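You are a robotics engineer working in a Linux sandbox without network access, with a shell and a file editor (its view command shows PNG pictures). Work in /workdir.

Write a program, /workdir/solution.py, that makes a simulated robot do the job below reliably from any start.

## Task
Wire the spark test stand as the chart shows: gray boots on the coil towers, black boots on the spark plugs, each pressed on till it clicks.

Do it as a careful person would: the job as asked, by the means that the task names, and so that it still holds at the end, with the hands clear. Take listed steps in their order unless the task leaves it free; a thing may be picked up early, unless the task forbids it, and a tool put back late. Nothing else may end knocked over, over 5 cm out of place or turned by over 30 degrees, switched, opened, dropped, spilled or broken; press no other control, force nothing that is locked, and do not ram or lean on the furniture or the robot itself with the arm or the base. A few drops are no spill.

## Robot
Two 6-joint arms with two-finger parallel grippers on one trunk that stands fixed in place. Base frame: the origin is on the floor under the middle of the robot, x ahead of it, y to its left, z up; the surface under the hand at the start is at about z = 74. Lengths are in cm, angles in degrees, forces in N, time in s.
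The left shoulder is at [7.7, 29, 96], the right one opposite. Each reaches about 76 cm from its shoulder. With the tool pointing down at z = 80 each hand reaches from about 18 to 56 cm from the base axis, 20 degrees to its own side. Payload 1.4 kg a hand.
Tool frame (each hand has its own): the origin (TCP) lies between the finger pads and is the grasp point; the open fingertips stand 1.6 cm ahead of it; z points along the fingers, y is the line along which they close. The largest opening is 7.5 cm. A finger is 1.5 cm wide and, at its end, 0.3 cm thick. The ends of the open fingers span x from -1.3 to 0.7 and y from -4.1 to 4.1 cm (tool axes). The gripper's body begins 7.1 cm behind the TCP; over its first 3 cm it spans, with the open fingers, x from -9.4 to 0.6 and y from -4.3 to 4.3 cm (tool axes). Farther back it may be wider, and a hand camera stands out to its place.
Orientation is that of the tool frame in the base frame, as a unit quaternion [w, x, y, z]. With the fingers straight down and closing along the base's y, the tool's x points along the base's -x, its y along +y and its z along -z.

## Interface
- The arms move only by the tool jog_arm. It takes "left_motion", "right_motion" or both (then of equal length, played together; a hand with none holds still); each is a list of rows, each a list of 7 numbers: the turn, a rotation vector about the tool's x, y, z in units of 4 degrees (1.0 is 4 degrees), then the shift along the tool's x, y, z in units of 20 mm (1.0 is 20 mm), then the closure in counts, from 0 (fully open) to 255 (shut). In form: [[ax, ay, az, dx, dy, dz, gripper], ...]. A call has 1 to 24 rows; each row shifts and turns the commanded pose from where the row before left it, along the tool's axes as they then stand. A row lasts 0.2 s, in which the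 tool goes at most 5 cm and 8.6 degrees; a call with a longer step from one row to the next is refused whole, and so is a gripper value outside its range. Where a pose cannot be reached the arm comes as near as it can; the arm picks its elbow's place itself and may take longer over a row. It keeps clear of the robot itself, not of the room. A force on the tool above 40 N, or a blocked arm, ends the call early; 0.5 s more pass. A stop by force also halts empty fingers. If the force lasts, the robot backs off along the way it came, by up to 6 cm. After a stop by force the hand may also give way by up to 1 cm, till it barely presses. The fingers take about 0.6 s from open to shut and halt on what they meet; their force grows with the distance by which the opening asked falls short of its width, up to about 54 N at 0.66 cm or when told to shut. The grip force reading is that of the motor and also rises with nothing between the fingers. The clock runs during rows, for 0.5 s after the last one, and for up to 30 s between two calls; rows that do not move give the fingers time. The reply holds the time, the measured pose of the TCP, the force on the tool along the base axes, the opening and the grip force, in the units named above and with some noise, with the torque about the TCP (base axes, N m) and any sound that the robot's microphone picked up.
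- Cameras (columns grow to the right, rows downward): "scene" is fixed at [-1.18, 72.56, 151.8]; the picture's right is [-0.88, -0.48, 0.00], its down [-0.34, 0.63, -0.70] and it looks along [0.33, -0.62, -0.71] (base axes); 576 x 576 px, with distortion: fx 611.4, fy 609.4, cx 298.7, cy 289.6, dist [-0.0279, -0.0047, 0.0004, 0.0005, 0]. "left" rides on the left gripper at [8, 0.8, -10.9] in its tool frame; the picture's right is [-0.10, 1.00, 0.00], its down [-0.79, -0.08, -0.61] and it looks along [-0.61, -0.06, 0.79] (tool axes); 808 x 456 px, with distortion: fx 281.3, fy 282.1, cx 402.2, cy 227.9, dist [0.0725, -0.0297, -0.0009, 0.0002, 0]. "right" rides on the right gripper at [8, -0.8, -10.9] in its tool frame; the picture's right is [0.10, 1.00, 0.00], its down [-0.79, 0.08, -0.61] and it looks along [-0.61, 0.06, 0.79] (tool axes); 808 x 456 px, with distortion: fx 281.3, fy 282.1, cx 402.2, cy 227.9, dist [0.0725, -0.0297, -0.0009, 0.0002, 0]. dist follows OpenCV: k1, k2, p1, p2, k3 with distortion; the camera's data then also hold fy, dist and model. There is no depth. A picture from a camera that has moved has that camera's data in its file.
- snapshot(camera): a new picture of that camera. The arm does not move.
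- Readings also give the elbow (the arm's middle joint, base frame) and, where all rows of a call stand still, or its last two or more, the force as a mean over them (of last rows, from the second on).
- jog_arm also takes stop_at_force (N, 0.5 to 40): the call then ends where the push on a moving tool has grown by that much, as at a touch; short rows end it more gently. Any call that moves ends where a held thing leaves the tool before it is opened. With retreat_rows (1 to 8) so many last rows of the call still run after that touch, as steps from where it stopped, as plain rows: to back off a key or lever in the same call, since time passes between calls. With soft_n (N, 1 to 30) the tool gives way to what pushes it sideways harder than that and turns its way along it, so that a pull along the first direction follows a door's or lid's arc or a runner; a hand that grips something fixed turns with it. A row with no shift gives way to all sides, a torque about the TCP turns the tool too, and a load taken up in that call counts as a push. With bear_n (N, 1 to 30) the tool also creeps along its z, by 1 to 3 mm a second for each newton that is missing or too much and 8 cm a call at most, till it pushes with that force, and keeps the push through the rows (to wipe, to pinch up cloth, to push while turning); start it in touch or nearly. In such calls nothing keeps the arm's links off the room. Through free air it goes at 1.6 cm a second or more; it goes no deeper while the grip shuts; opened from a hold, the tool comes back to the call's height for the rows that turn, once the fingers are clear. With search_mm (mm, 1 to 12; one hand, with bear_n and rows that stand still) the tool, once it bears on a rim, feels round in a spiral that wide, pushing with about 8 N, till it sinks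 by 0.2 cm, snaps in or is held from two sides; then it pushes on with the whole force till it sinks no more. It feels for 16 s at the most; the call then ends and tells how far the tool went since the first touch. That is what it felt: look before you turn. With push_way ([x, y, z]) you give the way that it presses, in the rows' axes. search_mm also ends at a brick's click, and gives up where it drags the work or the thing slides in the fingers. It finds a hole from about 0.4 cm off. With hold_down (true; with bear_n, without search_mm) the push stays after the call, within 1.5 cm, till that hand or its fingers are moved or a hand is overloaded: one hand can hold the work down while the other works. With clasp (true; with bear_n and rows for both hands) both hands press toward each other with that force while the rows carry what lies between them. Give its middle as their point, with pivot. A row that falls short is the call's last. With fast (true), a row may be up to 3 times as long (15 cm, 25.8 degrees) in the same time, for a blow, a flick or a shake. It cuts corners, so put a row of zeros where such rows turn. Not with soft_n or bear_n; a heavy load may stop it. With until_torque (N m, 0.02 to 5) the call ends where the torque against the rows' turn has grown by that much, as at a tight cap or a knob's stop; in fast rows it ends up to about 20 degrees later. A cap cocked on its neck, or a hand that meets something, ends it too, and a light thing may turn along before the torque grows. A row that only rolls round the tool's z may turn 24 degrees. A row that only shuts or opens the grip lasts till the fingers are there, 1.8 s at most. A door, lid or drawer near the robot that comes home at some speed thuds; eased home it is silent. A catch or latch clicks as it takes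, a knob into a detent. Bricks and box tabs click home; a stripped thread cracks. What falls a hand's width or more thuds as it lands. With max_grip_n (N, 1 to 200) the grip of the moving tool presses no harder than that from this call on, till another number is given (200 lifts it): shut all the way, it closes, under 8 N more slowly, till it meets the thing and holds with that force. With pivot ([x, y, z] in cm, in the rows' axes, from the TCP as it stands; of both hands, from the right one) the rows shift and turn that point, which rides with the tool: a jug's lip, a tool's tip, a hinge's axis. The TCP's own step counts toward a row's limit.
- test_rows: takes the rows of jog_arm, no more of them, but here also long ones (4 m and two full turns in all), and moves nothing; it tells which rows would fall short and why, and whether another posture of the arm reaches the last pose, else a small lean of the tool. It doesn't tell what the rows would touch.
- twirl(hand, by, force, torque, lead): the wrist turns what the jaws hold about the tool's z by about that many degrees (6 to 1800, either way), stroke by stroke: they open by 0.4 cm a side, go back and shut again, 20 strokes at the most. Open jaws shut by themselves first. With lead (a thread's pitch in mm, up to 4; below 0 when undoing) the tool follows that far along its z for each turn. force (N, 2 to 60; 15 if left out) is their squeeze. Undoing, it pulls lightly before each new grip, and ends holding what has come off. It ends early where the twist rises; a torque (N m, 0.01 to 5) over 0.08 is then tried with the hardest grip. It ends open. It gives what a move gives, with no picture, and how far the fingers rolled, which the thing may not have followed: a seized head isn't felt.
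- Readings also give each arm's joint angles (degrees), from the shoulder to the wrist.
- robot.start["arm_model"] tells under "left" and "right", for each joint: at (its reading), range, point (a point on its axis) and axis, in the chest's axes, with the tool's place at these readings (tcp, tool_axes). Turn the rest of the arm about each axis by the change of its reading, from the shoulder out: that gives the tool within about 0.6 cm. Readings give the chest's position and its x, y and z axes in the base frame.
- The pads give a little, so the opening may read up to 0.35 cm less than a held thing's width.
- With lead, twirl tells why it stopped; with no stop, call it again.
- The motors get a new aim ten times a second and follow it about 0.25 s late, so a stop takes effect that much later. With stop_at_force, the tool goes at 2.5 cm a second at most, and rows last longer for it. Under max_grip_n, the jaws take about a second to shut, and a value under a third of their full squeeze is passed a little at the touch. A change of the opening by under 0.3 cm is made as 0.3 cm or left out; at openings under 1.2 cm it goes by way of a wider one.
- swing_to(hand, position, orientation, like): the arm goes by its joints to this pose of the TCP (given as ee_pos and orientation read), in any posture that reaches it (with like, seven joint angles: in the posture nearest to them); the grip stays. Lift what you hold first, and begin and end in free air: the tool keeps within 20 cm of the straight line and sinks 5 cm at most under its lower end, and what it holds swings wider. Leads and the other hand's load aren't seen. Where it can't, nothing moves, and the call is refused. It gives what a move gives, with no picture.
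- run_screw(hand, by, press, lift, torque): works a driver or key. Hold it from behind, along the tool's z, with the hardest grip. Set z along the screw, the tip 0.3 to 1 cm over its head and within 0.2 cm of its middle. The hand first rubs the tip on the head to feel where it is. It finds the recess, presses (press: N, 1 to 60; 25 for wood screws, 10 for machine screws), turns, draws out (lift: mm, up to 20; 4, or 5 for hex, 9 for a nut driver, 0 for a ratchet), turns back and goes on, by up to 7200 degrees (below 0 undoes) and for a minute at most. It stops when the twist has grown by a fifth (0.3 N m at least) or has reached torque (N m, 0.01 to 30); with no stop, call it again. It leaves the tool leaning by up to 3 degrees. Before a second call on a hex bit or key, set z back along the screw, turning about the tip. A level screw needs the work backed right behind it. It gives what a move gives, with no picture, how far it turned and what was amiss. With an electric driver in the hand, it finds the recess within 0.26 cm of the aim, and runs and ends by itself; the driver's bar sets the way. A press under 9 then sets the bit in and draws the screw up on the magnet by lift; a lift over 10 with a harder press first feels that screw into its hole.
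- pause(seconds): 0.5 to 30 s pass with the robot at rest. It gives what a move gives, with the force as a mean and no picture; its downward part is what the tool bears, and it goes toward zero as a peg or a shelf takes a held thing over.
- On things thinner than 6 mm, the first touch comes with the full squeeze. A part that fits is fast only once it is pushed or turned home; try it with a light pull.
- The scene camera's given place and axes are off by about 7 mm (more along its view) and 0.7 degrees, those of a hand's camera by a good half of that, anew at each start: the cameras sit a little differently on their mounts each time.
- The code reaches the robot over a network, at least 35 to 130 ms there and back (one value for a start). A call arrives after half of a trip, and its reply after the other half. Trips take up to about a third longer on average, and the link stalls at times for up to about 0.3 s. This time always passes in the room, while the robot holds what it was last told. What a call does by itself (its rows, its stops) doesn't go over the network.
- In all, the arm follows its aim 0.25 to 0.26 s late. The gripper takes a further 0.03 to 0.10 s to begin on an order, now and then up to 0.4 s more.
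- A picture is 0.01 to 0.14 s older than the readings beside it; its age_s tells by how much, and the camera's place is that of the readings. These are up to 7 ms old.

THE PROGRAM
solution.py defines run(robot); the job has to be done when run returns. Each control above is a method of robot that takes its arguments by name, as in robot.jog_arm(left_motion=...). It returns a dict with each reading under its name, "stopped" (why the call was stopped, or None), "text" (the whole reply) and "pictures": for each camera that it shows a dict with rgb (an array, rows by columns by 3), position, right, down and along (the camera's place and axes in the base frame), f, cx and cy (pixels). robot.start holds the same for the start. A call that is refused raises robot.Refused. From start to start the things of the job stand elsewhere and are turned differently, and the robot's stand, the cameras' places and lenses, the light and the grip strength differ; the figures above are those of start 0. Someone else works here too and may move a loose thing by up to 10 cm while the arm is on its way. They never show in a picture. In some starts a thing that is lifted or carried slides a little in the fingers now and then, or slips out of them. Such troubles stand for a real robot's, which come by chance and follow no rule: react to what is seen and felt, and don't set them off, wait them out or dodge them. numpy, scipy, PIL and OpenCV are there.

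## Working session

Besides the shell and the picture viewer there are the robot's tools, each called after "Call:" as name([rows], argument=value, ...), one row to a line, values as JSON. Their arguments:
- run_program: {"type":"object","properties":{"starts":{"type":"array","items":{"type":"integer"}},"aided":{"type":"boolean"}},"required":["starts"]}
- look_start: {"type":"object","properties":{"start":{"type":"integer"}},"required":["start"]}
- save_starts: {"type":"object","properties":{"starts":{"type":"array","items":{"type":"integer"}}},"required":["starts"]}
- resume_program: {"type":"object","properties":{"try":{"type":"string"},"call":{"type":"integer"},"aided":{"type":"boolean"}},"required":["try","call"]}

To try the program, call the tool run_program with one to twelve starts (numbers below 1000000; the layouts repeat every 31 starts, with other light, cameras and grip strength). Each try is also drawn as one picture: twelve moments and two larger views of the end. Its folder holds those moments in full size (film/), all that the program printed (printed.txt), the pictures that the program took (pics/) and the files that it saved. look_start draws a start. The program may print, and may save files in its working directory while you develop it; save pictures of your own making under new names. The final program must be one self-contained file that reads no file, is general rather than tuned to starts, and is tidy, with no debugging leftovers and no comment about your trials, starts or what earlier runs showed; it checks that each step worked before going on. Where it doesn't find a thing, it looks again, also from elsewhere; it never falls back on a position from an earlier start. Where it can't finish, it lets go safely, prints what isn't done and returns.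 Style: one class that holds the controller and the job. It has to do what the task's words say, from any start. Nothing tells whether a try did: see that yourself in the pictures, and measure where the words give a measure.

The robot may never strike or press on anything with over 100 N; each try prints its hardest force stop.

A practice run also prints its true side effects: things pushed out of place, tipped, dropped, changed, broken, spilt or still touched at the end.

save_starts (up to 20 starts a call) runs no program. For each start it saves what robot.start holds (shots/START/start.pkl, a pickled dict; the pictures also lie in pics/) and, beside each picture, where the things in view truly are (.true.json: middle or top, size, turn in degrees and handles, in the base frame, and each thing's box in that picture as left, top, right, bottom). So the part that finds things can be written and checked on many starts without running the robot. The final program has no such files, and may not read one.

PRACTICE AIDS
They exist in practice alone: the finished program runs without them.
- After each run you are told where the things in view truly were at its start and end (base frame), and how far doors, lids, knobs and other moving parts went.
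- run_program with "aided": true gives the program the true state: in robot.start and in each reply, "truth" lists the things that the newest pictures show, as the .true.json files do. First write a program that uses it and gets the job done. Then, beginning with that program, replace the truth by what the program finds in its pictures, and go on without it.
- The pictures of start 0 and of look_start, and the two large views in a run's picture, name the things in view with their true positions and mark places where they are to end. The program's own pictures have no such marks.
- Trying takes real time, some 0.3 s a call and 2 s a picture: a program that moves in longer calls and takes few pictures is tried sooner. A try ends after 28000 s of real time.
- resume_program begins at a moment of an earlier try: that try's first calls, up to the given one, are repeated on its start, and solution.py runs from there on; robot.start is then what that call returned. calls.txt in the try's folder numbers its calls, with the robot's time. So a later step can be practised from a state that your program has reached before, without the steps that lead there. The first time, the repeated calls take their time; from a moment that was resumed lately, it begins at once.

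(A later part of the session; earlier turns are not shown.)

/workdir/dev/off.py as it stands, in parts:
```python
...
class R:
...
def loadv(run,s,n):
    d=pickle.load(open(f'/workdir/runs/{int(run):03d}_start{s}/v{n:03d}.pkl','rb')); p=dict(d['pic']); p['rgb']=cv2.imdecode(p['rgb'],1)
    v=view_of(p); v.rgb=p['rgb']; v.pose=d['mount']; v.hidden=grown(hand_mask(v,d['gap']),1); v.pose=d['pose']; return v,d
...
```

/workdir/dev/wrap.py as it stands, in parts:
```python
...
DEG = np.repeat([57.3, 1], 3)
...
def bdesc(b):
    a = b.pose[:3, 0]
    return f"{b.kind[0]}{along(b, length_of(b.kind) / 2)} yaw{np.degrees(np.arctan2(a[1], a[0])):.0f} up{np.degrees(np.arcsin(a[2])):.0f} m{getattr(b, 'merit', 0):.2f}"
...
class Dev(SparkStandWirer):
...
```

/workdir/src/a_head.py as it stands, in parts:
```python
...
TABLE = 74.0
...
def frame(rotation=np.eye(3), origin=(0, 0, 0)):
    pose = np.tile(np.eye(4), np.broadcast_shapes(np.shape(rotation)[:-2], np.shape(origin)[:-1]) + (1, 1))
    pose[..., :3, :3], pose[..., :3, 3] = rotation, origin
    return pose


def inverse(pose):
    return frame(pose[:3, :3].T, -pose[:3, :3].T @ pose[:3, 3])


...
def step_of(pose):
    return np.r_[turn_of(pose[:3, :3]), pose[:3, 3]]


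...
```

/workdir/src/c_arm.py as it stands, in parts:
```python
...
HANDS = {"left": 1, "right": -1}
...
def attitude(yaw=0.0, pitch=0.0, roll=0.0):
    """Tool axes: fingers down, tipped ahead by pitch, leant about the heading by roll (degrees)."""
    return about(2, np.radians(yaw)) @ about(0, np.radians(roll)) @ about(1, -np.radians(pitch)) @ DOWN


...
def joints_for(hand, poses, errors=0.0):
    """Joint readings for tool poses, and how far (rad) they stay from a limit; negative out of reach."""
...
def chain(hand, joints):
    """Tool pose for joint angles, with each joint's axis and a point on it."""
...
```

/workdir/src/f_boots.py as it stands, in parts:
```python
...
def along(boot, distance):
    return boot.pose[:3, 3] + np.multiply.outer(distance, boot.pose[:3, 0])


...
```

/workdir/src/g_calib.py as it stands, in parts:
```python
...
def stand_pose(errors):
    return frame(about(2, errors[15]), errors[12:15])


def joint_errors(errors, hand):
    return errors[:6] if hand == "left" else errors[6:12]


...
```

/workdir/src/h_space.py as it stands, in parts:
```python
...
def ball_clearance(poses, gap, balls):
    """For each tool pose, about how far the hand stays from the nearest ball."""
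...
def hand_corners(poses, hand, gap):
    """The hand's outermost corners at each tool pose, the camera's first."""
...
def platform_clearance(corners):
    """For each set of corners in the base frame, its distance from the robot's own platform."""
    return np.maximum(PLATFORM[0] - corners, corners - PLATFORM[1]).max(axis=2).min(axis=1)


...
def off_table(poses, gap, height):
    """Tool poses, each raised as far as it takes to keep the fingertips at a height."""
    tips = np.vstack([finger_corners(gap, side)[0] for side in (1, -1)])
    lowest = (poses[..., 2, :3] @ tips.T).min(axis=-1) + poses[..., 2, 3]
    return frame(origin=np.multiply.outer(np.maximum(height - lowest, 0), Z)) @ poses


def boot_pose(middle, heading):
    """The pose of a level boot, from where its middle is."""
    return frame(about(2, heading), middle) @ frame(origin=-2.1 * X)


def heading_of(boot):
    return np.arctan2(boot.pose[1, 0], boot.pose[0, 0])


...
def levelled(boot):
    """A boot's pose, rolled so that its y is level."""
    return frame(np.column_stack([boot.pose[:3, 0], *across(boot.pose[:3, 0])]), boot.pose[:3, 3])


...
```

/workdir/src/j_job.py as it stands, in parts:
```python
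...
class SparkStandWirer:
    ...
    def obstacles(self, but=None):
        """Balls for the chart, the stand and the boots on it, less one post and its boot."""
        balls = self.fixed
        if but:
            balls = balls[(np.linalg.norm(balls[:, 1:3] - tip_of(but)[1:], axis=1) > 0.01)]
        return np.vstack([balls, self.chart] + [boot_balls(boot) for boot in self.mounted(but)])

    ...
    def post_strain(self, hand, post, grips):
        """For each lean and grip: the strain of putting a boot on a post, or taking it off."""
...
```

```bash
cd /workdir; cut -c1-230 runs/028_start52/log.txt | awk 'NR<=400' | grep -v "mouth \[" | head -150
```

```text
    travel c2 t4 l [ 0.31 20.73 17.71] y-20 l0 p-0 err [-0.08  0.19  0.16] q [ -2.  19.  97.  64.  90. -26.]
    look 1 c4 l share 0.95 at [ 0.83 23.81 17.73] y-23 l-1 p3 corr [ 0.66  2.89 -0.07] [-1.73 -2.24 -2.77] gap 3.2 cpu 0.2
    look 2 c4 l share 0.83 at [ 0.94 23.85 17.68] y-23 l-1 p3 corr [ 0.11  0.04 -0.05] [-0.11 -0.09  0.14] gap 3.2 cpu 0.0
    travel c5 t9 l [-16.58  43.81  27.03] y60 l-2 p5 err [ 0.04 -0.06 -0.1 ] q [-58.   5.  92.  80.  90.   0.]
    travel c7 t12 r [  0.35 -20.76  17.57] y20 l0 p-0 err [ 0.21  0.26 -0.02] q [29. 29. 83. 68. 90. 10.]
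    look 3 c9 r share 0.77 at [ -0.05 -21.42  17.37] y20 l-1 p-4 corr [-0.53 -0.91 -0.11] [-3.06  3.46  0.01] gap 3.21 cpu 0.2
    look 4 c9 r share 0.76 at [  0.66 -21.72  17.3 ] y20 l-2 p-5 corr [ 0.71 -0.3  -0.07] [-0.28  0.07  0.09] gap 3.21 cpu 0.0
    travel c10 t18 r [-15.1  -59.86  26.92] y-57 l-1 p-2 err [-0.01 -0.09 -0.06] q [-58.   6.  92.  80.  90.  -0.]
== op 0 D->D c10 t18 real 24
    travel c11 t19 r [-15.09 -59.76  26.93] y-57 l-1 p-2 err [-0.06 -0.07  0.01] q [-58.   5.  92.  80.  90.  -0.]
    travel c13 t25 l [-5.16 24.94 15.01] y-90 l0 p-0 err [0.15 0.04 0.02] q [  2.   1. 125.  56.  92. -90.]
    look 5 c14 l share 0.79 at [-4.99 24.93 15.09] y-90 l0 p0 corr [ 0.02 -0.04  0.05] [-0.09 -0.16  0.23] gap 3.2 cpu 1.9
    travel c15 t29 l [14.84 24.94 15.01] y-90 l0 p-0 err [ 0.07 -0.11  0.13] q [  2.  44.  63.  74.  92. -90.]
    look 6 c16 l share 0.87 at [14.84 24.57 14.97] y-90 l1 p0 corr [-0.07 -0.26 -0.17] [-0.08 -0.22 -0.08] gap 3.2 cpu 1.6
    travel c17 t32 l [12.84 38.94 15.01] y-90 l0 p-0 err [ 0.23 -0.03  0.06] q [ -16.   45.   62.   74.   92. -107.]
    look 7 c18 l share -1.00 at [13.08 38.9  15.07] y-90 l0 p-0 corr [0. 0. 0.] [0. 0. 0.] gap 3.2 cpu 1.9
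    travel c19 t38 l [-5.1  38.64 15.01] y-75 l0 p-0 err [0.11 0.09 0.17] q [ -25.   10.  114.   58.   92. -102.]
    look 8 c20 l share -1.00 at [-4.99 38.73 15.18] y-75 l0 p-0 corr [0. 0. 0.] [0. 0. 0.] gap 3.2 cpu 1.7
    loose b[-5.71 25.38  0.97] yaw-112 up-4 m1.04; b[ 3.45 22.22  0.75] yaw-83 up-1 m1.04; b[15.5  25.48  0.28] yaw-86 up-2 m1.04; b[31.82 20.78  0.1 ] yaw-81 up-2 m1.04; g[-0.32 22.3   0.98] yaw-79 up-0 m1.04; g[-10.78  28.19   1
    plan g[-0.32 22.3   0.98] yaw-79 up-0 m1.04 -> left cost 0.09 grip [2.14 0.   0.85] y-0 l0 p22 cpu 0.5
    plan g[27.38 20.58  0.66] yaw-81 up6 m1.02 -> left cost 9.10 grip [ 2.05 -0.23  0.93] y-0 l14 p9 cpu 0.5
    plan g[10.8  25.67  0.66] yaw-89 up-2 m1.03 -> left cost 0.72 grip [1.68 0.   0.93] y-0 l0 p13 cpu 0.4
    plan g[-10.78  28.19   1.19] yaw-120 up1 m1.03 -> left cost 9.68 grip [1.75 0.51 0.81] y0 l-32 p9 cpu 0.5
    # LEAD look 8 g[10.8  25.67  0.66] yaw-89 up-2 m1.03 wing 1 ends 2 others 3
    plan g[10.8  25.67  0.66] yaw-89 up-2 m1.03 -> left cost 0.72 grip [1.68 0.   0.93] y-0 l0 p13 cpu 0.6
    plan g[10.8  25.67  0.66] yaw-89 up-2 m1.03 -> left cost 0.72 grip [1.68 0.   0.93] y-0 l0 p13 cpu 0.3
    travel c21 t46 l [10.79 25.89  6.6 ] y-89 l0 p11 err [-0.24 -0.01  0.27] q [ -4.  40.  90.  53.  81. -95.]
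    look 9 c22 l share 0.00 at [10.56 25.88  6.87] y-89 l0 p11 corr [0. 0. 0.] [0. 0. 0.] gap 3.2 cpu 2.0
    plan g[11.15 25.91  1.08] yaw-88 up-1 m0.98 -> left cost 0.09 grip [2.14 0.   0.85] y-0 l0 p22 cpu 0.1
    reach c24 [11.16 25.8   4.13] y-88 l0 p21 [-0.1  -0.13  0.08] [ 0.07  0.03 -0.02] F [-2.7, -0.8, 1.0]
    look 10 c25 l share 0.80 at [11.07 25.55  4.06] y-87 l0 p21 corr [-0.16 -0.29 -0.05] [-0.02 -0.26  0.06] gap 3.2 cpu 1.5
    reach c26 [11.05 25.75  1.91] y-87 l0 p21 [ 0.1  -0.06  0.01] F [-1.8, 0.4, 1.0]
    look 11 c27 l share 0.76 at [11.09 25.61  1.92] y-87 l0 p21 corr [-0.06 -0.08  0.  ] [-0.02 -0.1   0.03] gap 3.2 cpu 1.6
    boot g[11.05 25.79  1.08] yaw-86 up-1 m1.04 
    squeeze gap 1.22 53.0
    follow c29 [11.07 25.39  5.75] y-87 l0 p21 F [0.4, 0.3, -0.9] gap 1.22
    follow c30 [-6.02 25.93 24.82] y-57 l-0 p22 F [2.1, 0.1, 0.8] gap 1.28
    travel c30 t58 l [-5.91 25.86 24.84] y-57 l0 p22 err [-0.11  0.07 -0.02] q [-15.  -7. 108.  74.  71. -73.]
    follow c31 [-6.05  5.78  9.98] y-35 l-0 p22 F [-0.2, 0.7, 1.1] gap 1.26
    follow c32 [-3.1   1.74  4.68] y-0 l-0 p22 F [1.0, 1.1, 2.8] gap 1.46
    travel c32 t65 l [-3.24  2.    4.6 ] y0 l0 p22 err [ 0.13 -0.26  0.08] q [ 38.  22. 126.  16. 105.  34.]
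    look 12 c33 l share 0.89 at [-3.33  2.19  4.67] y-0 l-0 p22 corr [-0.22  0.45 -0.01] [-0.01 -0.03  0.08] gap 1.46 cpu 2.6
      !! call 35 stopped in row 2 (left hand): the force on the tool passed its limit at 42 N (the readings are from after the stop); the commanded pose is now the measured one ['stopped in row 2 (left hand): the force on the tool
    reach c35 [-2.88  1.99  4.68] y0 l0 p-10 [-1.3   0.29  1.66] [-1.82  0.47  2.04] F [-5.8, 0.7, 11.6]
      !! call 37 stopped in row 2 (left hand): the force on the tool passed its limit at 50 N (the readings are from after the stop); the commanded pose is now the measured one ['stopped in row 2 (left hand): the force on the tool
    reach c37 [-2.18  1.99  4.68] y0 l0 p-10 [-2.56  0.6   1.78] [-3.09  0.76  2.21] F [-3.3, -0.3, 4.3]
    look 13 c38 l share 0.93 at [-5.27  2.56  6.68] y-1 l2 p-17 corr [-0.01 -0.19 -0.22] [-0.05 -0.15 -0.2 ] gap 1.99 cpu 1.8
    reach c42 [-2.2   1.99  4.68] y0 l0 p-11 [-2.87  0.54  1.38] [-2.79  0.62  1.47] [-2.77  0.68  1.42] [-2.76  0.76  1.39] F [-19.7, -11.1, 19.7]
    look 14 c43 l share 0.95 at [-5.49  2.61  6.34] y-1 l1 p-19 corr [-0.53 -0.14  0.27] [-0.05  0.6  -0.56] gap 1.99 cpu 2.4
      !! call 44 stopped in row 2 (left hand): the force on the tool passed its limit at 41 N (the readings are from after the stop); the commanded pose is now the measured one ['stopped in row 2 (left hand): the force on the tool
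    reach c44 [-2.19  1.99  4.68] y0 l0 p-12 [-4.18  0.74  2.38] F [-4.7, 0.6, 4.7]
    look 15 c45 l share 0.94 at [-5.9   2.85  6.78] y-0 l1 p-22 corr [ 0.47  0.11 -0.28] [ 0.06 -0.36  0.6 ] gap 1.99 cpu 1.8
    reach c47 [-2.88  1.99  4.88] y0 l0 p-12 [-2.54  0.81  1.15] [-2.41  0.83  1.01] F [-12.0, -0.3, 9.7]
    reach c51 [-2.18  1.99  4.88] y0 l0 p-12 [-3.14  1.12  1.46] [-3.1   1.19  1.54] [-3.09  1.28  1.61] [-3.07  1.27  1.53] F [-21.5, -8.1, 5.0]
    look 16 c52 l share 0.58 at [-5.76  3.24  6.38] y-1 l3 p-21 corr [-0.51 -0.02 -0.03] [ 0.58  0.61 -0.53] gap 1.99 cpu 1.9
    reach c56 [-2.19  2.    4.88] y0 l0 p-13 [-3.59  1.02  1.72] [-3.59  0.97  1.75] [-3.57  0.92  1.76] [-3.6   0.86  1.78] F [-32.1, -6.2, -2.7]
    look 17 c57 l share 0.93 at [-5.95  2.84  6.84] y0 l2 p-23 corr [-0.17 -0.01  0.18] [-0.44  0.38 -0.18] gap 1.99 cpu 1.7
      !! call 58 stopped in row 2 (left hand): the force on the tool passed its limit at 40 N (the readings are from after the stop); the commanded pose is now the measured one ['stopped in row 2 (left hand): the force on the tool
    reach c58 [-2.18  2.    4.88] y0 l0 p-13 [-4.53  0.89  2.44] F [-0.2, -2.1, 0.1]
    look 18 c59 l share 0.00 at [-6.71  2.89  7.32] y0 l2 p-25 corr [0. 0. 0.] [0. 0. 0.] gap 1.99 cpu 1.7
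    reach c61 [-2.88  2.    4.48] y0 l0 p-13 [-3.38  0.94  1.97] [-3.25  1.06  1.9 ] F [-16.8, -2.1, 17.2]
    reach c65 [-2.18  2.    4.48] y0 l0 p-13 [-3.96  1.42  2.3 ] [-3.92  1.5   2.29] [-3.99  1.28  2.29] [-3.99  1.14  2.28] F [-24.4, -9.6, 20.5]
    look 19 c66 l share 0.95 at [-6.04  3.04  6.95] y0 l3 p-24 corr [ 0.13 -0.09  0.19] [-0.13 -0.28  0.02] gap 1.99 cpu 2.8
      !! call 68 stopped in row 2 (left hand): the force on the tool passed its limit at 41 N (the readings are from after the stop); the commanded pose is now the measured one ['stopped in row 2 (left hand): the force on the tool
    reach c68 [-2.18  2.    4.48] y0 l0 p-13 [-3.9   1.04  2.48] [-4.54  1.07  3.09] F [-5.8, 1.7, 2.1]
    look 20 c69 l share 0.60 at [-6.27  3.22  7.47] y1 l2 p-25 corr [ 0.45  0.15 -0.1 ] [-0.73 -0.82  0.42] gap 1.99 cpu 2.5
    reach c73 [-2.18  2.    4.48] y0 l0 p-13 [-3.66  1.22  2.08] [-3.55  1.38  1.94] [-3.55  1.48  2.01] [-3.55  1.52  2.05] F [-25.4, 0.3, 16.0]
    look 21 c74 l share 0.94 at [-6.11  3.53  6.55] y-1 l5 p-24 corr [-0.38  0.01  0.02] [ 0.79  0.63 -0.13] gap 1.99 cpu 3.3
    reach c76 [-2.88  2.    5.07] y0 l0 p-14 [-3.26  1.26  1.21] [-3.09  1.22  1.19] F [-13.4, -0.2, -2.3]
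      !! call 79 stopped in row 2 (left hand): the force on the tool passed its limit at 40 N (the readings are from after the stop); the commanded pose is now the measured one ['stopped in row 2 (left hand): the force on the tool
    reach c79 [-2.18  2.    5.07] y0 l0 p-14 [-3.77  1.38  1.59] [-3.72  1.42  1.72] [-4.57  1.61  2.18] F [-2.4, 1.4, -1.5]
    look 22 c80 l share 0.94 at [-6.26  3.62  6.91] y-0 l3 p-26 corr [ 0.49  0.01 -0.35] [-0.05 -0.56  0.35] gap 1.99 cpu 2.5
    reach c84 [-2.18  2.    5.07] y0 l0 p-14 [-3.5   1.42  1.38] [-3.31  1.47  1.38] [-3.27  1.49  1.4 ] [-3.22  1.48  1.56] F [-16.6, -1.8, -14.9]
    look 23 c85 l share 0.83 at [-6.01  3.62  6.62] y-1 l4 p-23 corr [-0.61  0.14 -0.01] [ 0.49  0.95 -0.32] gap 1.97 cpu 1.8
      !! call 86 stopped in row 2 (left hand): the force on the tool passed its limit at 40 N (the readings are from after the stop); the commanded pose is now the measured one ['stopped in row 2 (left hand): the force on the tool
    reach c86 [-2.18  2.    5.07] y0 l0 p-14 [-4.51  1.71  2.15] F [-2.4, -0.8, -0.1]
    look 24 c87 l share 0.00 at [-6.69  3.71  7.22] y-0 l4 p-26 corr [0. 0. 0.] [0. 0. 0.] gap 1.97 cpu 2.3
    reach c89 [-2.88  1.99  4.27] y0 l0 p-14 [-3.37  1.53  2.12] [-3.33  1.51  2.1 ] F [-17.7, 4.1, 17.4]
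    reach c93 [-2.18  1.99  4.27] y0 l0 p-14 [-4.05  1.81  2.49] [-4.06  1.81  2.61] [-4.02  1.8   2.4 ] [-4.04  1.85  2.48] F [-19.3, -3.0, 23.0]
    look 25 c94 l share 0.79 at [-6.11  3.71  7.15] y-1 l5 p-25 corr [ 0.11 -0.14  0.39] [-0.31 -0.19 -0.09] gap 1.97 cpu 2.6
      !! call 95 stopped in row 2 (left hand): the force on the tool passed its limit at 40 N (the readings are from after the stop); the commanded pose is now the measured one ['stopped in row 2 (left hand): the force on the tool
    reach c95 [-2.18  2.    4.27] y0 l0 p-14 [-4.5   1.81  3.23] F [-4.2, 1.3, 0.3]
    look 26 c96 l share 0.95 at [-6.18  3.78  7.11] y-0 l4 p-25 corr [ 0.5  -0.03 -0.39] [-0.11 -0.81  0.46] gap 1.97 cpu 1.7
    reach c100 [-2.18  2.    4.27] y0 l0 p-14 [-3.56  1.55  2.16] [-3.5   1.56  2.07] [-3.48  1.63  2.01] [-3.45  1.71  2.01] F [-21.7, 2.8, 11.4]
    look 27 c101 l share 0.94 at [-6.1   3.81  6.5 ] y-0 l5 p-24 corr [-0.47  0.1   0.22] [ 0.21  0.57 -0.24] gap 1.97 cpu 1.5
    # NOTE c101 look 27 the boot wouldn't go on
    reach c106 [11.26 26.42  4.42] y-87 l0 p21 [ 0.67  0.04 -0.01] F [0.6, -1.1, -1.5]
    reach c107 [11.92 26.46  7.41] y-87 l2 p21 [ 0.41  0.07 -0.01] F [1.7, -0.5, -1.2]
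== op 1 D->D c107 t145 real 352
      !! swing 109
    travel c109 t149 l [-5.16 24.94 15.01] y-90 l0 p-0 err [ 0.04  0.02 -0.01] q [  2.   1. 125.  56.  92. -90.]
    look 28 c110 l share 0.79 at [-4.98 24.85 15.09] y-90 l1 p0 corr [ 0.13 -0.1   0.09] [-0.15 -0.15  0.3 ] gap 3.16 cpu 1.5
    travel c111 t154 l [14.84 24.94 15.01] y-90 l0 p-0 err [0.12 0.03 0.06] q [  1.  45.  63.  74.  92. -90.]
    look 29 c112 l share 0.87 at [14.99 24.82 15.02] y-90 l1 p0 corr [ 0.03 -0.15 -0.06] [-0.1  -0.19 -0.08] gap 3.16 cpu 1.5
    travel c113 t159 l [12.84 38.94 15.01] y-90 l0 p-0 err [-0.06  0.05 -0.04] q [ -17.   44.   64.   74.   92. -108.]
    look 30 c114 l share -1.00 at [12.79 38.98 14.97] y-90 l0 p-0 corr [0. 0. 0.] [0. 0. 0.] gap 3.16 cpu 1.7
    travel c115 t168 l [-5.1  38.64 15.01] y-75 l0 p-0 err [0.13 0.28 0.06] q [ -26.   10.  114.   58.   92. -103.]
    look 31 c116 l share -1.00 at [-4.97 38.92 15.08] y-75 l-0 p-0 corr [0. 0. 0.] [0. 0. 0.] gap 3.16 cpu 1.8
    loose b[-5.72 25.37  0.89] yaw-112 up-4 m1.04; b[32.06 20.53 -0.17] yaw-81 up-2 m1.04; b[ 5.53 25.89  0.77] yaw-125 up-4 m1.04; g[-0.24 22.    0.99] yaw-79 up0 m1.04; g[27.41 20.49  0.5 ] yaw-82 up4 m1.04; g[-10.58  28.09   1.
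    plan g[27.41 20.49  0.5 ] yaw-82 up4 m1.04 -> left cost 15.31 grip [ 2.05 -0.23  0.93] y-0 l14 p9 cpu 0.5
    plan g[-10.58  28.09   1.12] yaw-116 up1 m1.03 -> left cost 9.56 grip [2.05 0.36 0.89] y0 l-22 p9 cpu 0.4
    plan g[11.07 24.65  0.9 ] yaw-87 up2 m1.03 -> left cost 0.32 grip [1.62 0.   0.9 ] y-0 l0 p17 cpu 0.5
    plan g[-0.24 22.    0.99] yaw-79 up0 m1.04 -> left cost 0.10 grip [2.14 0.   0.85] y-0 l0 p22 cpu 0.5
    # LEAD look 31 g[11.07 24.65  0.9 ] yaw-87 up2 m1.03 wing 1 ends 2 others 3
    plan g[11.07 24.65  0.9 ] yaw-87 up2 m1.03 -> left cost 0.32 grip [1.62 0.   0.9 ] y-0 l0 p17 cpu 0.5
    plan g[11.07 24.65  0.9 ] yaw-87 up2 m1.03 -> left cost 0.32 grip [1.62 0.   0.9 ] y-0 l0 p17 cpu 0.5
    travel c117 t182 l [11.04 25.31  6.78] y-87 l0 p19 err [-0.24 -0.1   0.02] q [ -6.  41.  88.  55.  73. -95.]
    look 32 c118 l share 0.90 at [10.79 25.27  6.82] y-87 l1 p19 corr [0.   0.06 0.02] [ 0.   -0.45  0.16] gap 3.16 cpu 2.1
    plan g[11.28 24.49  0.93] yaw-86 up-1 m1.04 -> left cost 0.31 grip [1.54 0.   0.85] y-0 l0 p22 cpu 0.2
    reach c119 [11.24 24.98  3.99] y-86 l0 p21 [-0.06 -0.08  0.07] F [-1.3, -0.5, 0.8]
    look 33 c120 l share 0.83 at [11.12 24.76  4.05] y-86 l0 p21 corr [-0.06 -0.13 -0.02] [-0.1  -0.11  0.09] gap 3.16 cpu 1.4
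    reach c122 [11.19 25.12  1.9 ] y-86 l0 p20 [-0.11 -0.08  0.25] [-0.07 -0.01 -0.01] F [-3.1, -0.8, 0.9]
    look 34 c123 l share 0.75 at [11.06 24.99  1.87] y-86 l-0 p20 corr [-0.06 -0.12 -0.02] [0.02 0.04 0.12] gap 3.16 cpu 1.4
    boot g[11.22 24.62  1.05] yaw-85 up-2 m1.04 
    squeeze gap 1.26 53.3
    follow c125 [11.03 24.85  5.71] y-86 l-0 p20 F [0.5, 0.4, -2.0] gap 1.26
    follow c126 [-6.28 26.41 24.7 ] y-58 l-0 p22 F [1.5, 0.5, 0.6] gap 1.26
    travel c126 t193 l [-6.23 26.35 24.81] y-57 l0 p22 err [-0.06  0.06 -0.11] q [-16.  -8. 109.  74.  70. -74.]
    follow c127 [-6.29  6.24  9.92] y-35 l-0 p23 F [-0.5, -0.9, 1.3] gap 1.26
    follow c128 [-3.82  2.08  4.54] y-0 l0 p22 F [-2.2, 2.4, 1.2] gap 1.94
    travel c128 t200 l [-3.82  2.    4.57] y0 l0 p22 err [-0.    0.08 -0.03] q [ 38.  21. 128.  15. 105.  34.]
    look 35 c129 l share 0.89 at [-3.84  2.36  4.55] y-0 l0 p22 corr [-0.02  0.28  0.  ] [0.13 0.14 0.16] gap 1.94 cpu 1.6
    reach c130 [-3.91  2.01  4.53] y-0 l0 p22 [ 0.04  0.15 -0.08] F [-1.2, 2.3, 0.5]
    reach c131 [-3.21  2.01  4.53] y-0 l0 p22 [ 0.05 -0.02 -0.07] F [-2.4, 0.5, 0.0]
    look 36 c132 l share 0.89 at [-3.25  1.86  4.44] y-0 l0 p22 corr [-0.1  -0.12 -0.02] [ 0.01 -0.08 -0.27] gap 1.97 cpu 1.6
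    reach c134 [-3.22  2.01  4.52] y-0 l0 p22 [ 0.05  0.04 -0.08] [-0.01  0.04 -0.03] F [-1.6, 1.1, 0.1]
    look 37 c135 l share 0.89 at [-3.2   2.05  4.49] y-0 l0 p22 corr [ 0.03  0.   -0.  ] [0.01 0.01 0.01] gap 1.97 cpu 1.7
    slide D 3.2
      !! call 150 None ['heard: snap']
    reach c154 [-0.82  1.9   9.76] y1 l-0 p22 [ 0.12 -0.32 -0.27] [-0.04 -0.05 -0.07] F [0.1, 0.7, 1.3]
    look 38 c155 l share 0.83 at [-0.81  1.89  9.68] y0 l-0 p22 corr [ 0.06  0.04 -0.01] [ 0.05 -0.02  0.22] gap 3.18 cpu 1.7
== op 2 D->3 c155 t225 real 490
    travel c156 t227 l [-2.37  7.84 11.27] y-0 l0 p-0 err [0.08 0.07 0.07] q [ 23.  24. 105.  53.  92.  21.]
    look 39 c157 l share 0.88 at [-2.25  7.98 11.38] y0 l0 p0 corr [0.03 0.07 0.04] [ 0.1  -0.05  0.26] gap 3.18 cpu 1.9
    travel c158 t234 l [-4.19 10.01 11.27] y-60 l0 p-0 err [-0.01 -0.08  0.14] q [ 28.  19. 113.  51.  92. -33.]
    look 40 c159 l share 0.76 at [-4.09 10.02 11.47] y-59 l0 p0 corr [0.11 0.09 0.07] [ 0.01 -0.08  0.32] gap 3.18 cpu 1.6
    loose b[-3.03  8.88  1.1 ] yaw14 up0 m1.02; b[ 3.44 22.27  0.97] yaw-84 up3 m0.94
    # BLACK look 40 b[-3.03  8.88  1.1 ] yaw14 up0 m1.02
    plan b[-3.03  8.88  1.1 ] yaw14 up0 m1.02 -> left cost 0.11 grip [2.82 0.   0.9 ] y-0 l0 p17 cpu 0.4
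    plan b[-3.03  8.88  1.1 ] yaw14 up0 m1.02 -> left cost 0.11 grip [2.82 0.   0.9 ] y-0 l0 p17 cpu 0.4
    travel c161 t241 l [-2.83  8.93  7.  ] y14 l0 p17 err [ 0.01  0.12 -0.09] q [ 25.  16. 128.  25. 102.  36.]
    look 41 c162 l share 0.82 at [-2.93  9.1   6.97] y14 l-0 p17 corr [-0.11  0.04  0.06] [-0.09 -0.15 -0.09] gap 2.87 cpu 2.2
    plan b[-3.06  8.75  0.93] yaw14 up1 m0.95 -> left cost 0.17 grip [2.88 0.   0.93] y-0 l0 p13 cpu 0.4
    reach c164 [-2.84  8.81  4.06] y14 l0 p14 [ 0.06  0.09 -0.22] [ 0.01  0.01 -0.06] F [1.3, -0.6, -0.7]
    look 42 c165 l share 0.85 at [-2.81  8.96  3.95] y14 l0 p14 corr [ 0.02  0.14 -0.05] [0.04 0.07 0.12] gap 2.87 cpu 1.6
    reach c166 [-2.75  8.82  1.77] y14 l0 p13 [ 0.05 -0.    0.12] F [0.7, -0.4, 1.0]
    look 43 c167 l share 0.85 at [-2.71  8.78  1.9 ] y14 l-0 p14 corr [-0.   -0.04  0.  ] [-0.01 -0.19 -0.02] gap 2.87 cpu 1.5
    boot b[-3.07  8.7   0.84] yaw13 up-1 m0.95 
    squeeze gap 1.65 53.2
    follow c169 [-2.72  8.71  5.75] y14 l-0 p13 F [-0.5, -0.2, -2.5] gap 1.65
```

```bash
cd /workdir/dev; cat two.py | head -50; python two.py z 2 028:52:11,12,13,35
```

```text
# two.py mode cols run:start:n ...
from vv import *
mode=sys.argv[1]; ims=[]; lab=[]
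for a in sys.argv[3:]:
    run,s,ns=a.split(':')
    for n in ids(ns):
        v,d=loadv(run,s,n); sc={'z':2.2,'f':1,'m':1.3,'s':.66}[mode]; im=bgr(v,sc,.7)
        if mode in 'fm':
            try: dots(im,project(v,clear_edges(v,stand_model(),v.hidden|v.red)[0]),sc,(0,255,255),0)
            except Exception: pass
        for b in d['loose']: draw_boot(im,v,b,sc)
        for pose,b0,b in d['fits'][-1:]:
            v.pose=pose; draw_boot(im,v,b,sc,False)
        if d['held'] is not None:
            v.pose=d['mount']; h=d['held']; dots(im,np.vstack([rim_pixels(v,h,0,CABLE),rim_pixels(v,h,*PROFILE[h.kind][-1])]),sc,(0,255,0),1)
        if mode=='z': im=im[int(70*sc):int(270*sc),int(335*sc):int(470*sc)]
        if mode=='m': im=im[0:int(300*sc),int(230*sc):int(575*sc)]
        ims.append(im); lab.append(f'{s}:{n}')
show(ims,int(sys.argv[2]),1,lab)
```

View /workdir/dev/z.png

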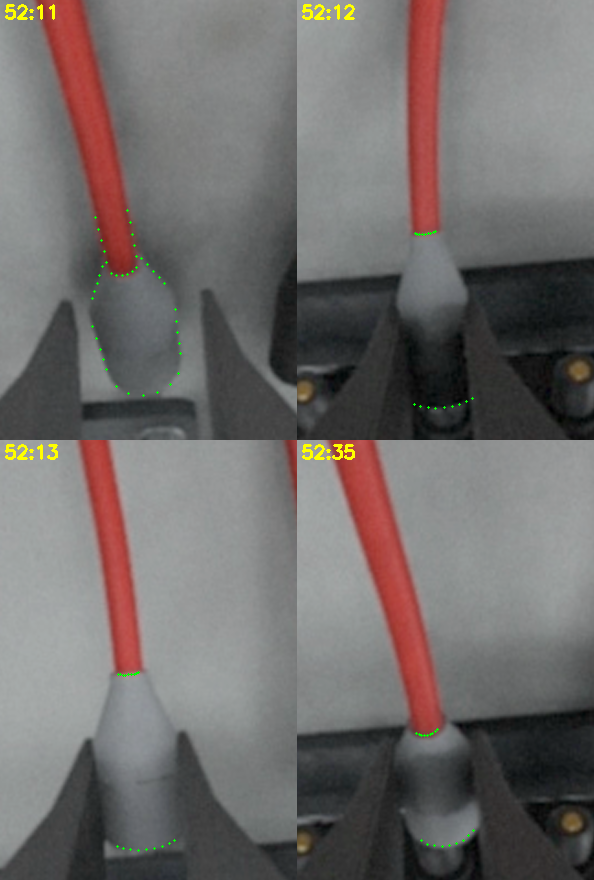

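```bash
cd /workdir; cat dev/off.py; grep -n "BLACK\|plan b\|DRAW\|NOTE\|== op" runs/028_start59/log.txt | cut -c1-200 | head -40
```

```text
# offline harness: ideal arm
import pickle,sys,os,time
os.makedirs('/tmp/mock',exist_ok=True); os.chdir('/tmp/mock'); open('log.txt','w')
exec(open('/workdir/solution.py').read())
def W(*a): print(*a)
class R:
    class Refused(Exception): pass
    def __init__(s):
        s.start=pickle.load(open('/workdir/shots/0/start.pkl','rb')); s.r=dict(s.start); s.n=0; s.truth=None
    def jog_arm(s,**k):
        for h in HANDS:
            if h+'_motion' in k:
                T=frame(Rotation.from_quat(np.roll(s.r[h+'_orientation'],-1)).as_matrix(),s.r[h+'_ee_pos'])
                for row in k[h+'_motion']:
                    assert np.linalg.norm(row[:3])*4<8.6 and np.linalg.norm(row[3:6])*2<5,row
                    T=T@nudge(np.array(row[:6])*np.repeat([np.radians(4),2],3))
                s.r=dict(s.r); s.r[h+'_orientation']=np.roll(Rotation.from_matrix(T[:3,:3]).as_quat(),1); s.r[h+'_ee_pos']=T[:3,3]; s.r[h+'_finger_gap']=max(7.5*(1-row[6]/255),1.8); s.r['stopped']=None; s.r['text']='t:'
        return s.r
def loadv(run,s,n):
    d=pickle.load(open(f'/workdir/runs/{int(run):03d}_start{s}/v{n:03d}.pkl','rb')); p=dict(d['pic']); p['rgb']=cv2.imdecode(p['rgb'],1)
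    v=view_of(p); v.rgb=p['rgb']; v.pose=d['mount']; v.hidden=grown(hand_mask(v,d['gap']),1); v.pose=d['pose']; return v,d
def state(run,s,n):
    "state at the leads file of look n"
    L=pickle.load(open(f'/workdir/runs/{run:03d}_start{s}/leads{n:03d}.pkl','rb')); V=[loadv(run,s,k) for k in L['shots']]; e=V[-1][1]
    d=Dev(R()); d.errors=e['errors']; d.hand=e['hand']; d.depths=e['depths']; d.loose=L['loose']; d.offset={h:joint_errors(d.errors,h).copy() for h in HANDS}
    d.chart=chart_balls(find_chart([v for v,_ in V])[0]); return d,[l for l in [L['best']]+L['lying'] if l]
9:== op 0 D->D c10 t19 real 26
68:== op 1 D->3 c55 t93 real 188
74:    # BLACK look 16 b[-3.07  9.52  0.84] yaw15 up-1 m1.01
75:    plan b[-3.07  9.52  0.84] yaw15 up-1 m1.01 -> right cost 2.91 grip [2.35 0.   0.96] y-0 l0 p9 cpu 0.5
76:    plan b[-5.57  9.52  0.88] yaw15 up0 m0.00 -> right cost 0.77 grip [ 2.57 -0.12  1.  ] y-0 l7 p-4 cpu 0.5
77:    plan b[-7.07  9.52  0.88] yaw15 up0 m0.00 -> left cost 0.51 grip [2.98 0.12 1.01] y0 l-7 p-10 cpu 0.4
78:    plan b[-7.07 12.52  0.88] yaw15 up0 m0.00 -> left cost 0.45 grip [2.98 0.12 1.01] y0 l-7 p-10 cpu 0.4
79:    plan b[-7.07  6.52  0.88] yaw15 up0 m0.00 -> right cost 0.52 grip [2.87 0.   1.01] y-0 l0 p-4 cpu 0.5
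80:    plan b[-4.07 13.52  0.88] yaw15 up0 m0.00 -> right cost 1.98 grip [ 2.18 -0.12  0.99] y-0 l7 p1 cpu 0.5
81:    plan b[-4.07  5.52  0.88] yaw15 up0 m0.00 -> right cost 1.69 grip [ 3.01 -0.12  0.97] y0 l7 p5 cpu 0.5
82:    plan b[-9.07  9.52  0.88] yaw15 up0 m0.00 -> left cost 0.29 grip [3.28 0.   1.02] y-0 l0 p-10 cpu 0.4
83:    # DRAW b[-3.07  9.52  0.84] yaw15 up-1 m1.01 (-6, 0, 0)
85:    # NOTE c59 look 16 the hand can't get at the lead
88:== op 2 D->3 c61 t109 real 215
94:    # BLACK look 18 b[-3.06  9.51  0.8 ] yaw15 up-1 m1.01
95:    plan b[-3.06  9.51  0.8 ] yaw15 up-1 m1.01 -> right cost 2.77 grip [2.35 0.   0.96] y-0 l0 p9 cpu 0.5
96:    plan b[-5.56  9.51  0.88] yaw15 up0 m0.00 -> right cost 0.77 grip [ 2.57 -0.12  1.  ] y-0 l7 p-4 cpu 0.5
97:    plan b[-7.06  9.51  0.88] yaw15 up0 m0.00 -> right cost 0.52 grip [2.87 0.   1.01] y-0 l0 p-4 cpu 0.5
98:    plan b[-7.06 12.51  0.88] yaw15 up0 m0.00 -> left cost 0.46 grip [2.98 0.12 1.01] y0 l-7 p-10 cpu 0.4
99:    plan b[-7.06  6.51  0.88] yaw15 up0 m0.00 -> right cost 0.52 grip [2.87 0.   1.01] y-0 l0 p-4 cpu 0.5
100:    plan b[-4.06 13.51  0.88] yaw15 up0 m0.00 -> right cost 1.95 grip [ 2.18 -0.12  0.99] y-0 l7 p1 cpu 0.5
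101:    plan b[-4.06  5.51  0.88] yaw15 up0 m0.00 -> right cost 1.71 grip [ 3.01 -0.12  0.97] y0 l7 p5 cpu 0.5
102:    plan b[-9.06  9.51  0.88] yaw15 up0 m0.00 -> left cost 0.29 grip [3.28 0.   1.02] y-0 l0 p-10 cpu 0.4
103:    # DRAW b[-3.06  9.51  0.8 ] yaw15 up-1 m1.01 (-6, 0, 0)
105:    # NOTE c65 look 18 the hand can't get at the lead
138:== op 3 D->D c98 t188 real 380
218:    # NOTE c160 look 35 the boot isn't where it was seen
221:== op 4 D->D c162 t377 real 635
```

```bash
cd /workdir; cat > /tmp/t1.py <<'E'
exec(open('/workdir/dev/off.py').read())
v,e=loadv(28,59,16); d=Dev(R()); d.errors=e['errors']; d.hand=e['hand']; d.depths=e['depths']; d.offset={h:joint_errors(d.errors,h).copy() for h in HANDS}
print(np.degrees(d.errors[:12]),d.errors[12:])
boot=[b for b in e['loose'] if b.kind=='black'][0]; print(bdesc(boot))
def parts(s,hand,poses,gap,balls):
    based = stand_pose(s.errors) @ poses
    joints, room = joints_for(hand, based, joint_errors(s.errors, hand))
    misread = inverse(based[room.argmax()]) @ chain(hand, joints[room.argmax()])[0]
    c=hand_corners(based, hand, gap)
    return room,platform_clearance(c),platform_clearance(hand_corners(based@misread,hand,gap)),ball_clearance(poses,gap,balls),(c[...,2]-TABLE).min(1),step_of(misread)*DEG
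cable=along(boot,np.linspace(-1.4,-3,5)); pitch=np.arange(-31,21,3)
poses=off_table(frame(boot_pose([0,0,0],heading_of(boot))[:3,:3]@attitude(0,pitch,0*pitch),cable[2]),2.1,.3)
print(pitch)
for h in HANDS:
    print(h)
    for x in parts(d,h,poses,2.1,d.obstacles()): print(x)
print('pick')
poses=levelled(boot)@frame(attitude(0,pitch,0*pitch),[2.7,0,.9])
for h in HANDS:
    print(h)
    for x in parts(d,h,poses,2.9,d.obstacles()): print(x)
print('post')
for post in 'D3':
  g=frame(attitude(0,pitch,0*pitch),[2.3 if post=='D' else 2.9,0,.9]); print(d.post_strain('left',post,g).min(0))
E
python /tmp/t1.py
```

```text
[-3.08  0.64  0.76  4.27 -0.72 -0.84  2.39 -0.03 -0.19 -1.96 -0.63  1.65] [30.07  5.18 74.03  0.05]
b[-9.3  20.48  0.82] yaw-104 up-3 m1.04
[-31 -28 -25 -22 -19 -16 -13 -10  -7  -4  -1   2   5   8  11  14  17  20]
left
[0.39 0.36 0.33 0.3  0.28 0.26 0.24 0.23 0.21 0.2  0.2  0.2  0.2  0.2  0.21 0.22 0.24 0.2 ]
[-0.41 -0.31 -0.22 -0.61 -1.26 -1.88 -1.82 -1.73 -1.39 -1.14 -1.45 -1.37 -1.29 -1.21 -1.12 -0.93 -0.52 -0.14]
[ 0.27  0.35  0.12 -0.64 -1.25 -1.18 -1.1  -1.02 -0.93 -0.51 -0.43 -0.35 -0.27 -0.17 -0.08  0.11  0.59  1.04]
[7.01 7.03 7.05 7.15 7.31 7.48 7.59 7.63 7.66 7.69 7.71 7.73 7.73 7.73 7.73 7.73 7.73 7.73]
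[0.33 0.33 0.33 0.33 0.33 0.33 0.33 0.33 0.33 0.33 0.33 0.33 0.33 0.33 0.33 0.33 0.33 0.33]
[-5.98 -2.74 -0.63 -1.93  2.   -0.68]
right
[-1.01 -1.   -1.   -1.   -1.   -1.   -1.   -1.   -1.   -1.   -1.01 -1.21 -1.53 -1.87 -2.21 -2.56 -2.91 -3.27]
[-0.41 -0.31 -0.22 -0.61 -1.26 -1.88 -1.82 -1.73 -1.39 -1.14 -1.45 -1.37 -1.29 -1.21 -1.12 -0.93 -0.52 -0.14]
[1.7  0.99 0.27 0.04 0.1  0.17 0.24 0.32 0.41 0.5  0.6  0.71 0.8  0.88 0.97 1.07 1.17 1.27]
[7.01 7.03 7.05 7.15 7.31 7.48 7.59 7.63 7.66 7.69 7.71 7.73 7.73 7.73 7.73 7.73 7.73 7.73]
[0.33 0.33 0.33 0.33 0.33 0.33 0.33 0.33 0.33 0.33 0.33 0.33 0.33 0.33 0.33 0.33 0.33 0.33]
[-1.11 -2.23  0.68 -1.13  2.54  0.2 ]
pick
left
[0.57 0.54 0.5  0.47 0.44 0.4  0.37 0.35 0.32 0.29 0.27 0.25 0.24 0.22 0.21 0.2  0.2  0.19]
[-1.45 -1.21 -0.99 -0.92 -0.86 -1.18 -1.83 -2.45 -1.94 -1.36 -1.23 -1.74 -2.24 -2.25 -1.81 -1.45 -1.17 -1.09]
[-1.31 -1.23 -1.14 -1.05 -0.96 -1.49 -2.24 -2.04 -1.34 -1.41 -2.   -2.01 -1.76 -1.21 -0.75 -0.67 -0.59 -0.51]
[4.86 4.19 3.51 3.51 3.51 3.71 3.99 4.62 6.18 7.33 7.33 7.33 7.32 7.31 7.3  7.29 7.27 7.26]
[0.13 0.13 0.13 0.14 0.16 0.17 0.2  0.22 0.25 0.29 0.33 0.37 0.35 0.32 0.3  0.27 0.25 0.24]
[-5.42 -3.79 -0.43 -2.34  1.38 -0.72]
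right
[-1.   -1.   -1.   -1.   -1.   -1.   -1.   -1.   -1.   -1.   -1.   -1.   -1.   -1.   -1.   -1.01 -1.29 -1.62]
[-1.45 -1.21 -0.99 -0.92 -0.86 -1.18 -1.83 -2.45 -1.94 -1.36 -1.23 -1.74 -2.24 -2.25 -1.81 -1.45 -1.17 -1.09]
[ 0.58  0.67  0.75  0.36 -0.36 -1.06 -1.   -0.92 -0.84 -0.75 -0.66 -0.52 -0.44 -0.36 -0.28 -0.19 -0.09  0.01]
[4.86 4.19 3.51 3.51 3.51 3.71 3.99 4.62 6.18 7.33 7.33 7.33 7.32 7.31 7.3  7.29 7.27 7.26]
[0.13 0.13 0.13 0.14 0.16 0.17 0.2  0.22 0.25 0.29 0.33 0.37 0.35 0.32 0.3  0.27 0.25 0.24]
[-1.08 -2.23  0.69 -1.14  2.33  0.19]
post
[89.19 83.52 68.79 61.03 48.73 37.16 28.27 20.72 14.22 10.13  9.99  6.55  5.72  2.88  1.72  4.49  8.67 14.85]
[10.18  5.49  2.47  1.05  0.33  0.02  0.    0.    0.    0.    0.    0.    0.    0.    0.    0.    0.    0.  ]
```

```bash
cd /workdir; sed -i "s/boot=\[b for b in e\['loose'\] if b.kind=='black'\]\[0\]/boot=min([b for b in e['loose'] if b.kind=='black'],key=lambda b:abs(b.pose[1,3]-9))/" /tmp/t1.py; python /tmp/t1.py
```

```text
[-3.08  0.64  0.76  4.27 -0.72 -0.84  2.39 -0.03 -0.19 -1.96 -0.63  1.65] [30.07  5.18 74.03  0.05]
b[21.37 16.97  0.94] yaw-85 up0 m0.87
[-31 -28 -25 -22 -19 -16 -13 -10  -7  -4  -1   2   5   8  11  14  17  20]
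left
[0.4  0.44 0.49 0.52 0.56 0.59 0.63 0.65 0.68 0.71 0.73 0.75 0.76 0.74 0.72 0.7  0.68 0.67]
[30.08 30.03 29.98 29.93 29.88 29.83 29.78 29.73 29.67 29.62 29.57 29.5  29.43 29.36 29.26 29.07 28.89 28.71]
[31.6  31.44 31.28 31.11 30.94 30.76 30.58 30.4  30.21 30.02 29.83 29.64 29.45 29.26 29.07 28.88 28.69 28.51]
[2.49 2.51 3.02 3.77 3.99 4.04 4.35 4.6  4.6  4.6  4.6  4.6  4.62 4.62 4.62 4.62 4.62 4.62]
[0.33 0.33 0.33 0.33 0.33 0.33 0.33 0.33 0.33 0.33 0.33 0.33 0.33 0.33 0.33 0.33 0.33 0.33]
[-5.36 -0.91  2.67 -2.93  1.9  -0.61]
right
[-2.22 -2.38 -2.56 -2.75 -2.95 -3.16 -3.38 -3.6  -3.84 -4.08 -4.34 -4.6  -4.87 -5.15 -5.44 -5.73 -6.03 -6.34]
[30.08 30.03 29.98 29.93 29.88 29.83 29.78 29.73 29.67 29.62 29.57 29.5  29.43 29.36 29.26 29.07 28.89 28.71]
[25.68 25.63 25.58 25.53 25.47 25.41 25.34 25.28 25.21 25.13 25.05 24.95 24.85 24.72 24.5  24.29 24.07 23.85]
[2.49 2.51 3.02 3.77 3.99 4.04 4.35 4.6  4.6  4.6  4.6  4.6  4.62 4.62 4.62 4.62 4.62 4.62]
[0.33 0.33 0.33 0.33 0.33 0.33 0.33 0.33 0.33 0.33 0.33 0.33 0.33 0.33 0.33 0.33 0.33 0.33]
[-0.1  -1.76  1.3  -6.65 -5.46 -3.51]
pick
left
[0.19 0.26 0.32 0.38 0.43 0.48 0.52 0.56 0.6  0.63 0.67 0.7  0.73 0.75 0.78 0.8  0.79 0.78]
[30.76 30.71 30.66 30.61 30.56 30.51 30.46 30.4  30.35 30.3  30.25 30.18 30.11 30.04 29.92 29.74 29.56 29.38]
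[32.12 32.07 31.96 31.79 31.62 31.45 31.27 31.09 30.9  30.72 30.53 30.34 30.16 29.97 29.78 29.59 29.41 29.22]
[1.53 1.79 2.64 2.64 3.04 3.08 3.91 4.   4.14 4.46 4.56 4.56 4.56 4.52 4.39 4.29 4.29 4.29]
[0.25 0.26 0.26 0.28 0.3  0.32 0.35 0.38 0.41 0.45 0.49 0.48 0.45 0.42 0.4  0.38 0.36 0.35]
[-4.69 -1.17  3.43 -3.11  1.62 -0.18]
right
[-1.53 -1.68 -1.83 -2.   -2.18 -2.36 -2.56 -2.76 -2.97 -3.19 -3.42 -3.65 -3.9  -4.15 -4.41 -4.68 -4.95 -5.23]
[30.76 30.71 30.66 30.61 30.56 30.51 30.46 30.4  30.35 30.3  30.25 30.18 30.11 30.04 29.92 29.74 29.56 29.38]
[27.79 27.75 27.7  27.64 27.59 27.53 27.47 27.41 27.34 27.27 27.2  27.11 27.01 26.92 26.71 26.5  26.29 26.09]
[1.53 1.79 2.64 2.64 3.04 3.08 3.91 4.   4.14 4.46 4.56 4.56 4.56 4.52 4.39 4.29 4.29 4.29]
[0.25 0.26 0.26 0.28 0.3  0.32 0.35 0.38 0.41 0.45 0.49 0.48 0.45 0.42 0.4  0.38 0.36 0.35]
[ 0.   -1.67  1.34 -5.12 -3.78 -2.54]
post
[89.19 83.52 68.79 61.03 48.73 37.16 28.27 20.72 14.22 10.13  9.99  6.55  5.72  2.88  1.72  4.49  8.67 14.85]
[10.18  5.49  2.47  1.05  0.33  0.02  0.    0.    0.    0.    0.    0.    0.    0.    0.    0.    0.    0.  ]
```

```bash
cd /workdir; sed -i "s/^boot=min.*; print/boot=SimpleNamespace(kind='black',pose=frame(about(2,np.radians(15)),[-3.07,9.52,.84])@frame(origin=-2.585*X)); print/" /tmp/t1.py; python /tmp/t1.py; grep -n "platform\|PLATFORM" -r dev/*.py notes* 2>/dev/null | head
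```

```text
[-3.08  0.64  0.76  4.27 -0.72 -0.84  2.39 -0.03 -0.19 -1.96 -0.63  1.65] [30.07  5.18 74.03  0.05]
b[-3.07  9.52  0.84] yaw15 up0 m0.00
[-31 -28 -25 -22 -19 -16 -13 -10  -7  -4  -1   2   5   8  11  14  17  20]
left
[0.8  0.84 0.88 0.89 0.85 0.82 0.78 0.75 0.71 0.68 0.65 0.62 0.6  0.57 0.55 0.52 0.5  0.49]
[ 3.34  3.19  3.    2.77  2.5   2.19  1.85  1.47  1.05  0.59  0.11 -0.37 -0.85 -1.36 -1.9  -2.47 -2.01 -2.34]
[ 3.04  2.41  2.12  1.88  1.59  1.27  0.92  0.53  0.11 -0.35 -0.84 -1.3  -1.76 -2.25 -2.23 -1.95 -2.41 -2.32]
[-2.   -1.95 -1.78 -1.51 -1.15 -1.01 -0.32  0.47  1.2   1.44  1.79  2.13  2.43  2.71  2.99  3.35  3.48  3.35]
[0.33 0.33 0.33 0.33 0.33 0.33 0.33 0.33 0.33 0.33 0.33 0.33 0.33 0.33 0.33 0.33 0.33 0.33]
[ 2.25 -4.34  3.55 -0.64 -2.23  0.14]
right
[-1.03 -0.83 -0.63 -0.43 -0.23 -0.04  0.12  0.22  0.3   0.38  0.46  0.52  0.59  0.65  0.71  0.77  0.82  0.88]
[ 3.47  3.31  3.01  2.77  2.5   2.19  1.85  1.47  1.05  0.59  0.11 -0.37 -0.85 -1.36 -1.9  -2.47 -2.01 -2.34]
[ 4.57  3.94  3.32  2.71  2.1   1.61  1.3   0.95  0.57  0.16 -0.29 -0.71 -1.14 -1.59 -2.07 -2.42 -2.07 -2.3 ]
[-2.   -1.95 -1.78 -1.51 -1.15 -1.01 -0.32  0.47  1.2   1.44  1.79  2.13  2.43  2.71  2.99  3.35  3.48  3.35]
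[0.33 0.33 0.33 0.33 0.33 0.33 0.33 0.33 0.33 0.33 0.33 0.33 0.33 0.33 0.33 0.33 0.33 0.33]
[ 2.82  0.88 -0.   -0.9  -2.21  0.49]
pick
left
[0.66 0.71 0.76 0.81 0.86 0.91 0.95 0.91 0.87 0.83 0.79 0.75 0.72 0.68 0.65 0.62 0.59 0.56]
[ 7.41  6.62  5.84  5.08  4.74  4.41  3.9   3.31  2.74  2.19  1.66  1.15  0.67  0.21 -0.28 -0.97 -1.68 -2.41]
[ 7.32  6.57  5.84  5.11  4.4   3.71  3.13  2.71  2.25  1.76  1.24  0.68  0.09 -0.52 -1.16 -1.83 -2.35 -1.77]
[-1.97 -1.77 -1.77 -1.54 -1.54 -1.54 -1.43 -2.07 -1.7  -1.33 -0.99 -0.66 -0.35 -0.05  0.22  0.36  0.36  0.4 ]
[0.15 0.16 0.17 0.18 0.2  0.22 0.25 0.28 0.31 0.35 0.39 0.38 0.35 0.33 0.3  0.28 0.27 0.26]
[ 2.66 -4.56  3.01 -0.74 -2.47 -0.06]
right
[-2.03 -1.81 -1.59 -1.36 -1.14 -0.92 -0.71 -0.49 -0.28 -0.07  0.13  0.33  0.43  0.51  0.59  0.67  0.74  0.81]
[ 7.8   7.01  6.22  5.45  4.82  4.47  4.09  3.58  3.01  2.46  1.93  1.42  0.94  0.38 -0.28 -0.97 -1.68 -2.41]
[ 9.06  8.3   7.56  6.82  6.09  5.38  4.69  4.01  3.35  2.71  2.1   1.51  0.95  0.41 -0.1  -0.57 -1.01 -1.42]
[-1.97 -1.77 -1.77 -1.54 -1.54 -1.54 -1.43 -2.07 -1.7  -1.33 -0.99 -0.66 -0.35 -0.05  0.22  0.36  0.36  0.4 ]
[0.15 0.16 0.17 0.18 0.2  0.22 0.25 0.28 0.31 0.35 0.39 0.38 0.35 0.33 0.3  0.28 0.27 0.26]
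[ 2.75  1.05  0.04 -0.83 -2.37  0.48]
post
[89.19 83.52 68.79 61.03 48.73 37.16 28.27 20.72 14.22 10.13  9.99  6.55  5.72  2.88  1.72  4.49  8.67 14.85]
[10.18  5.49  2.47  1.05  0.33  0.02  0.    0.    0.    0.    0.    0.    0.    0.    0.    0.    0.    0.  ]
dev/t12.py:7:print('platform x,z',np.linalg.lstsq(np.array([n[[0,2]] for n,d in A]),np.array([d for n,d in A]),rcond=None)[0],[n for n,d in A])
```

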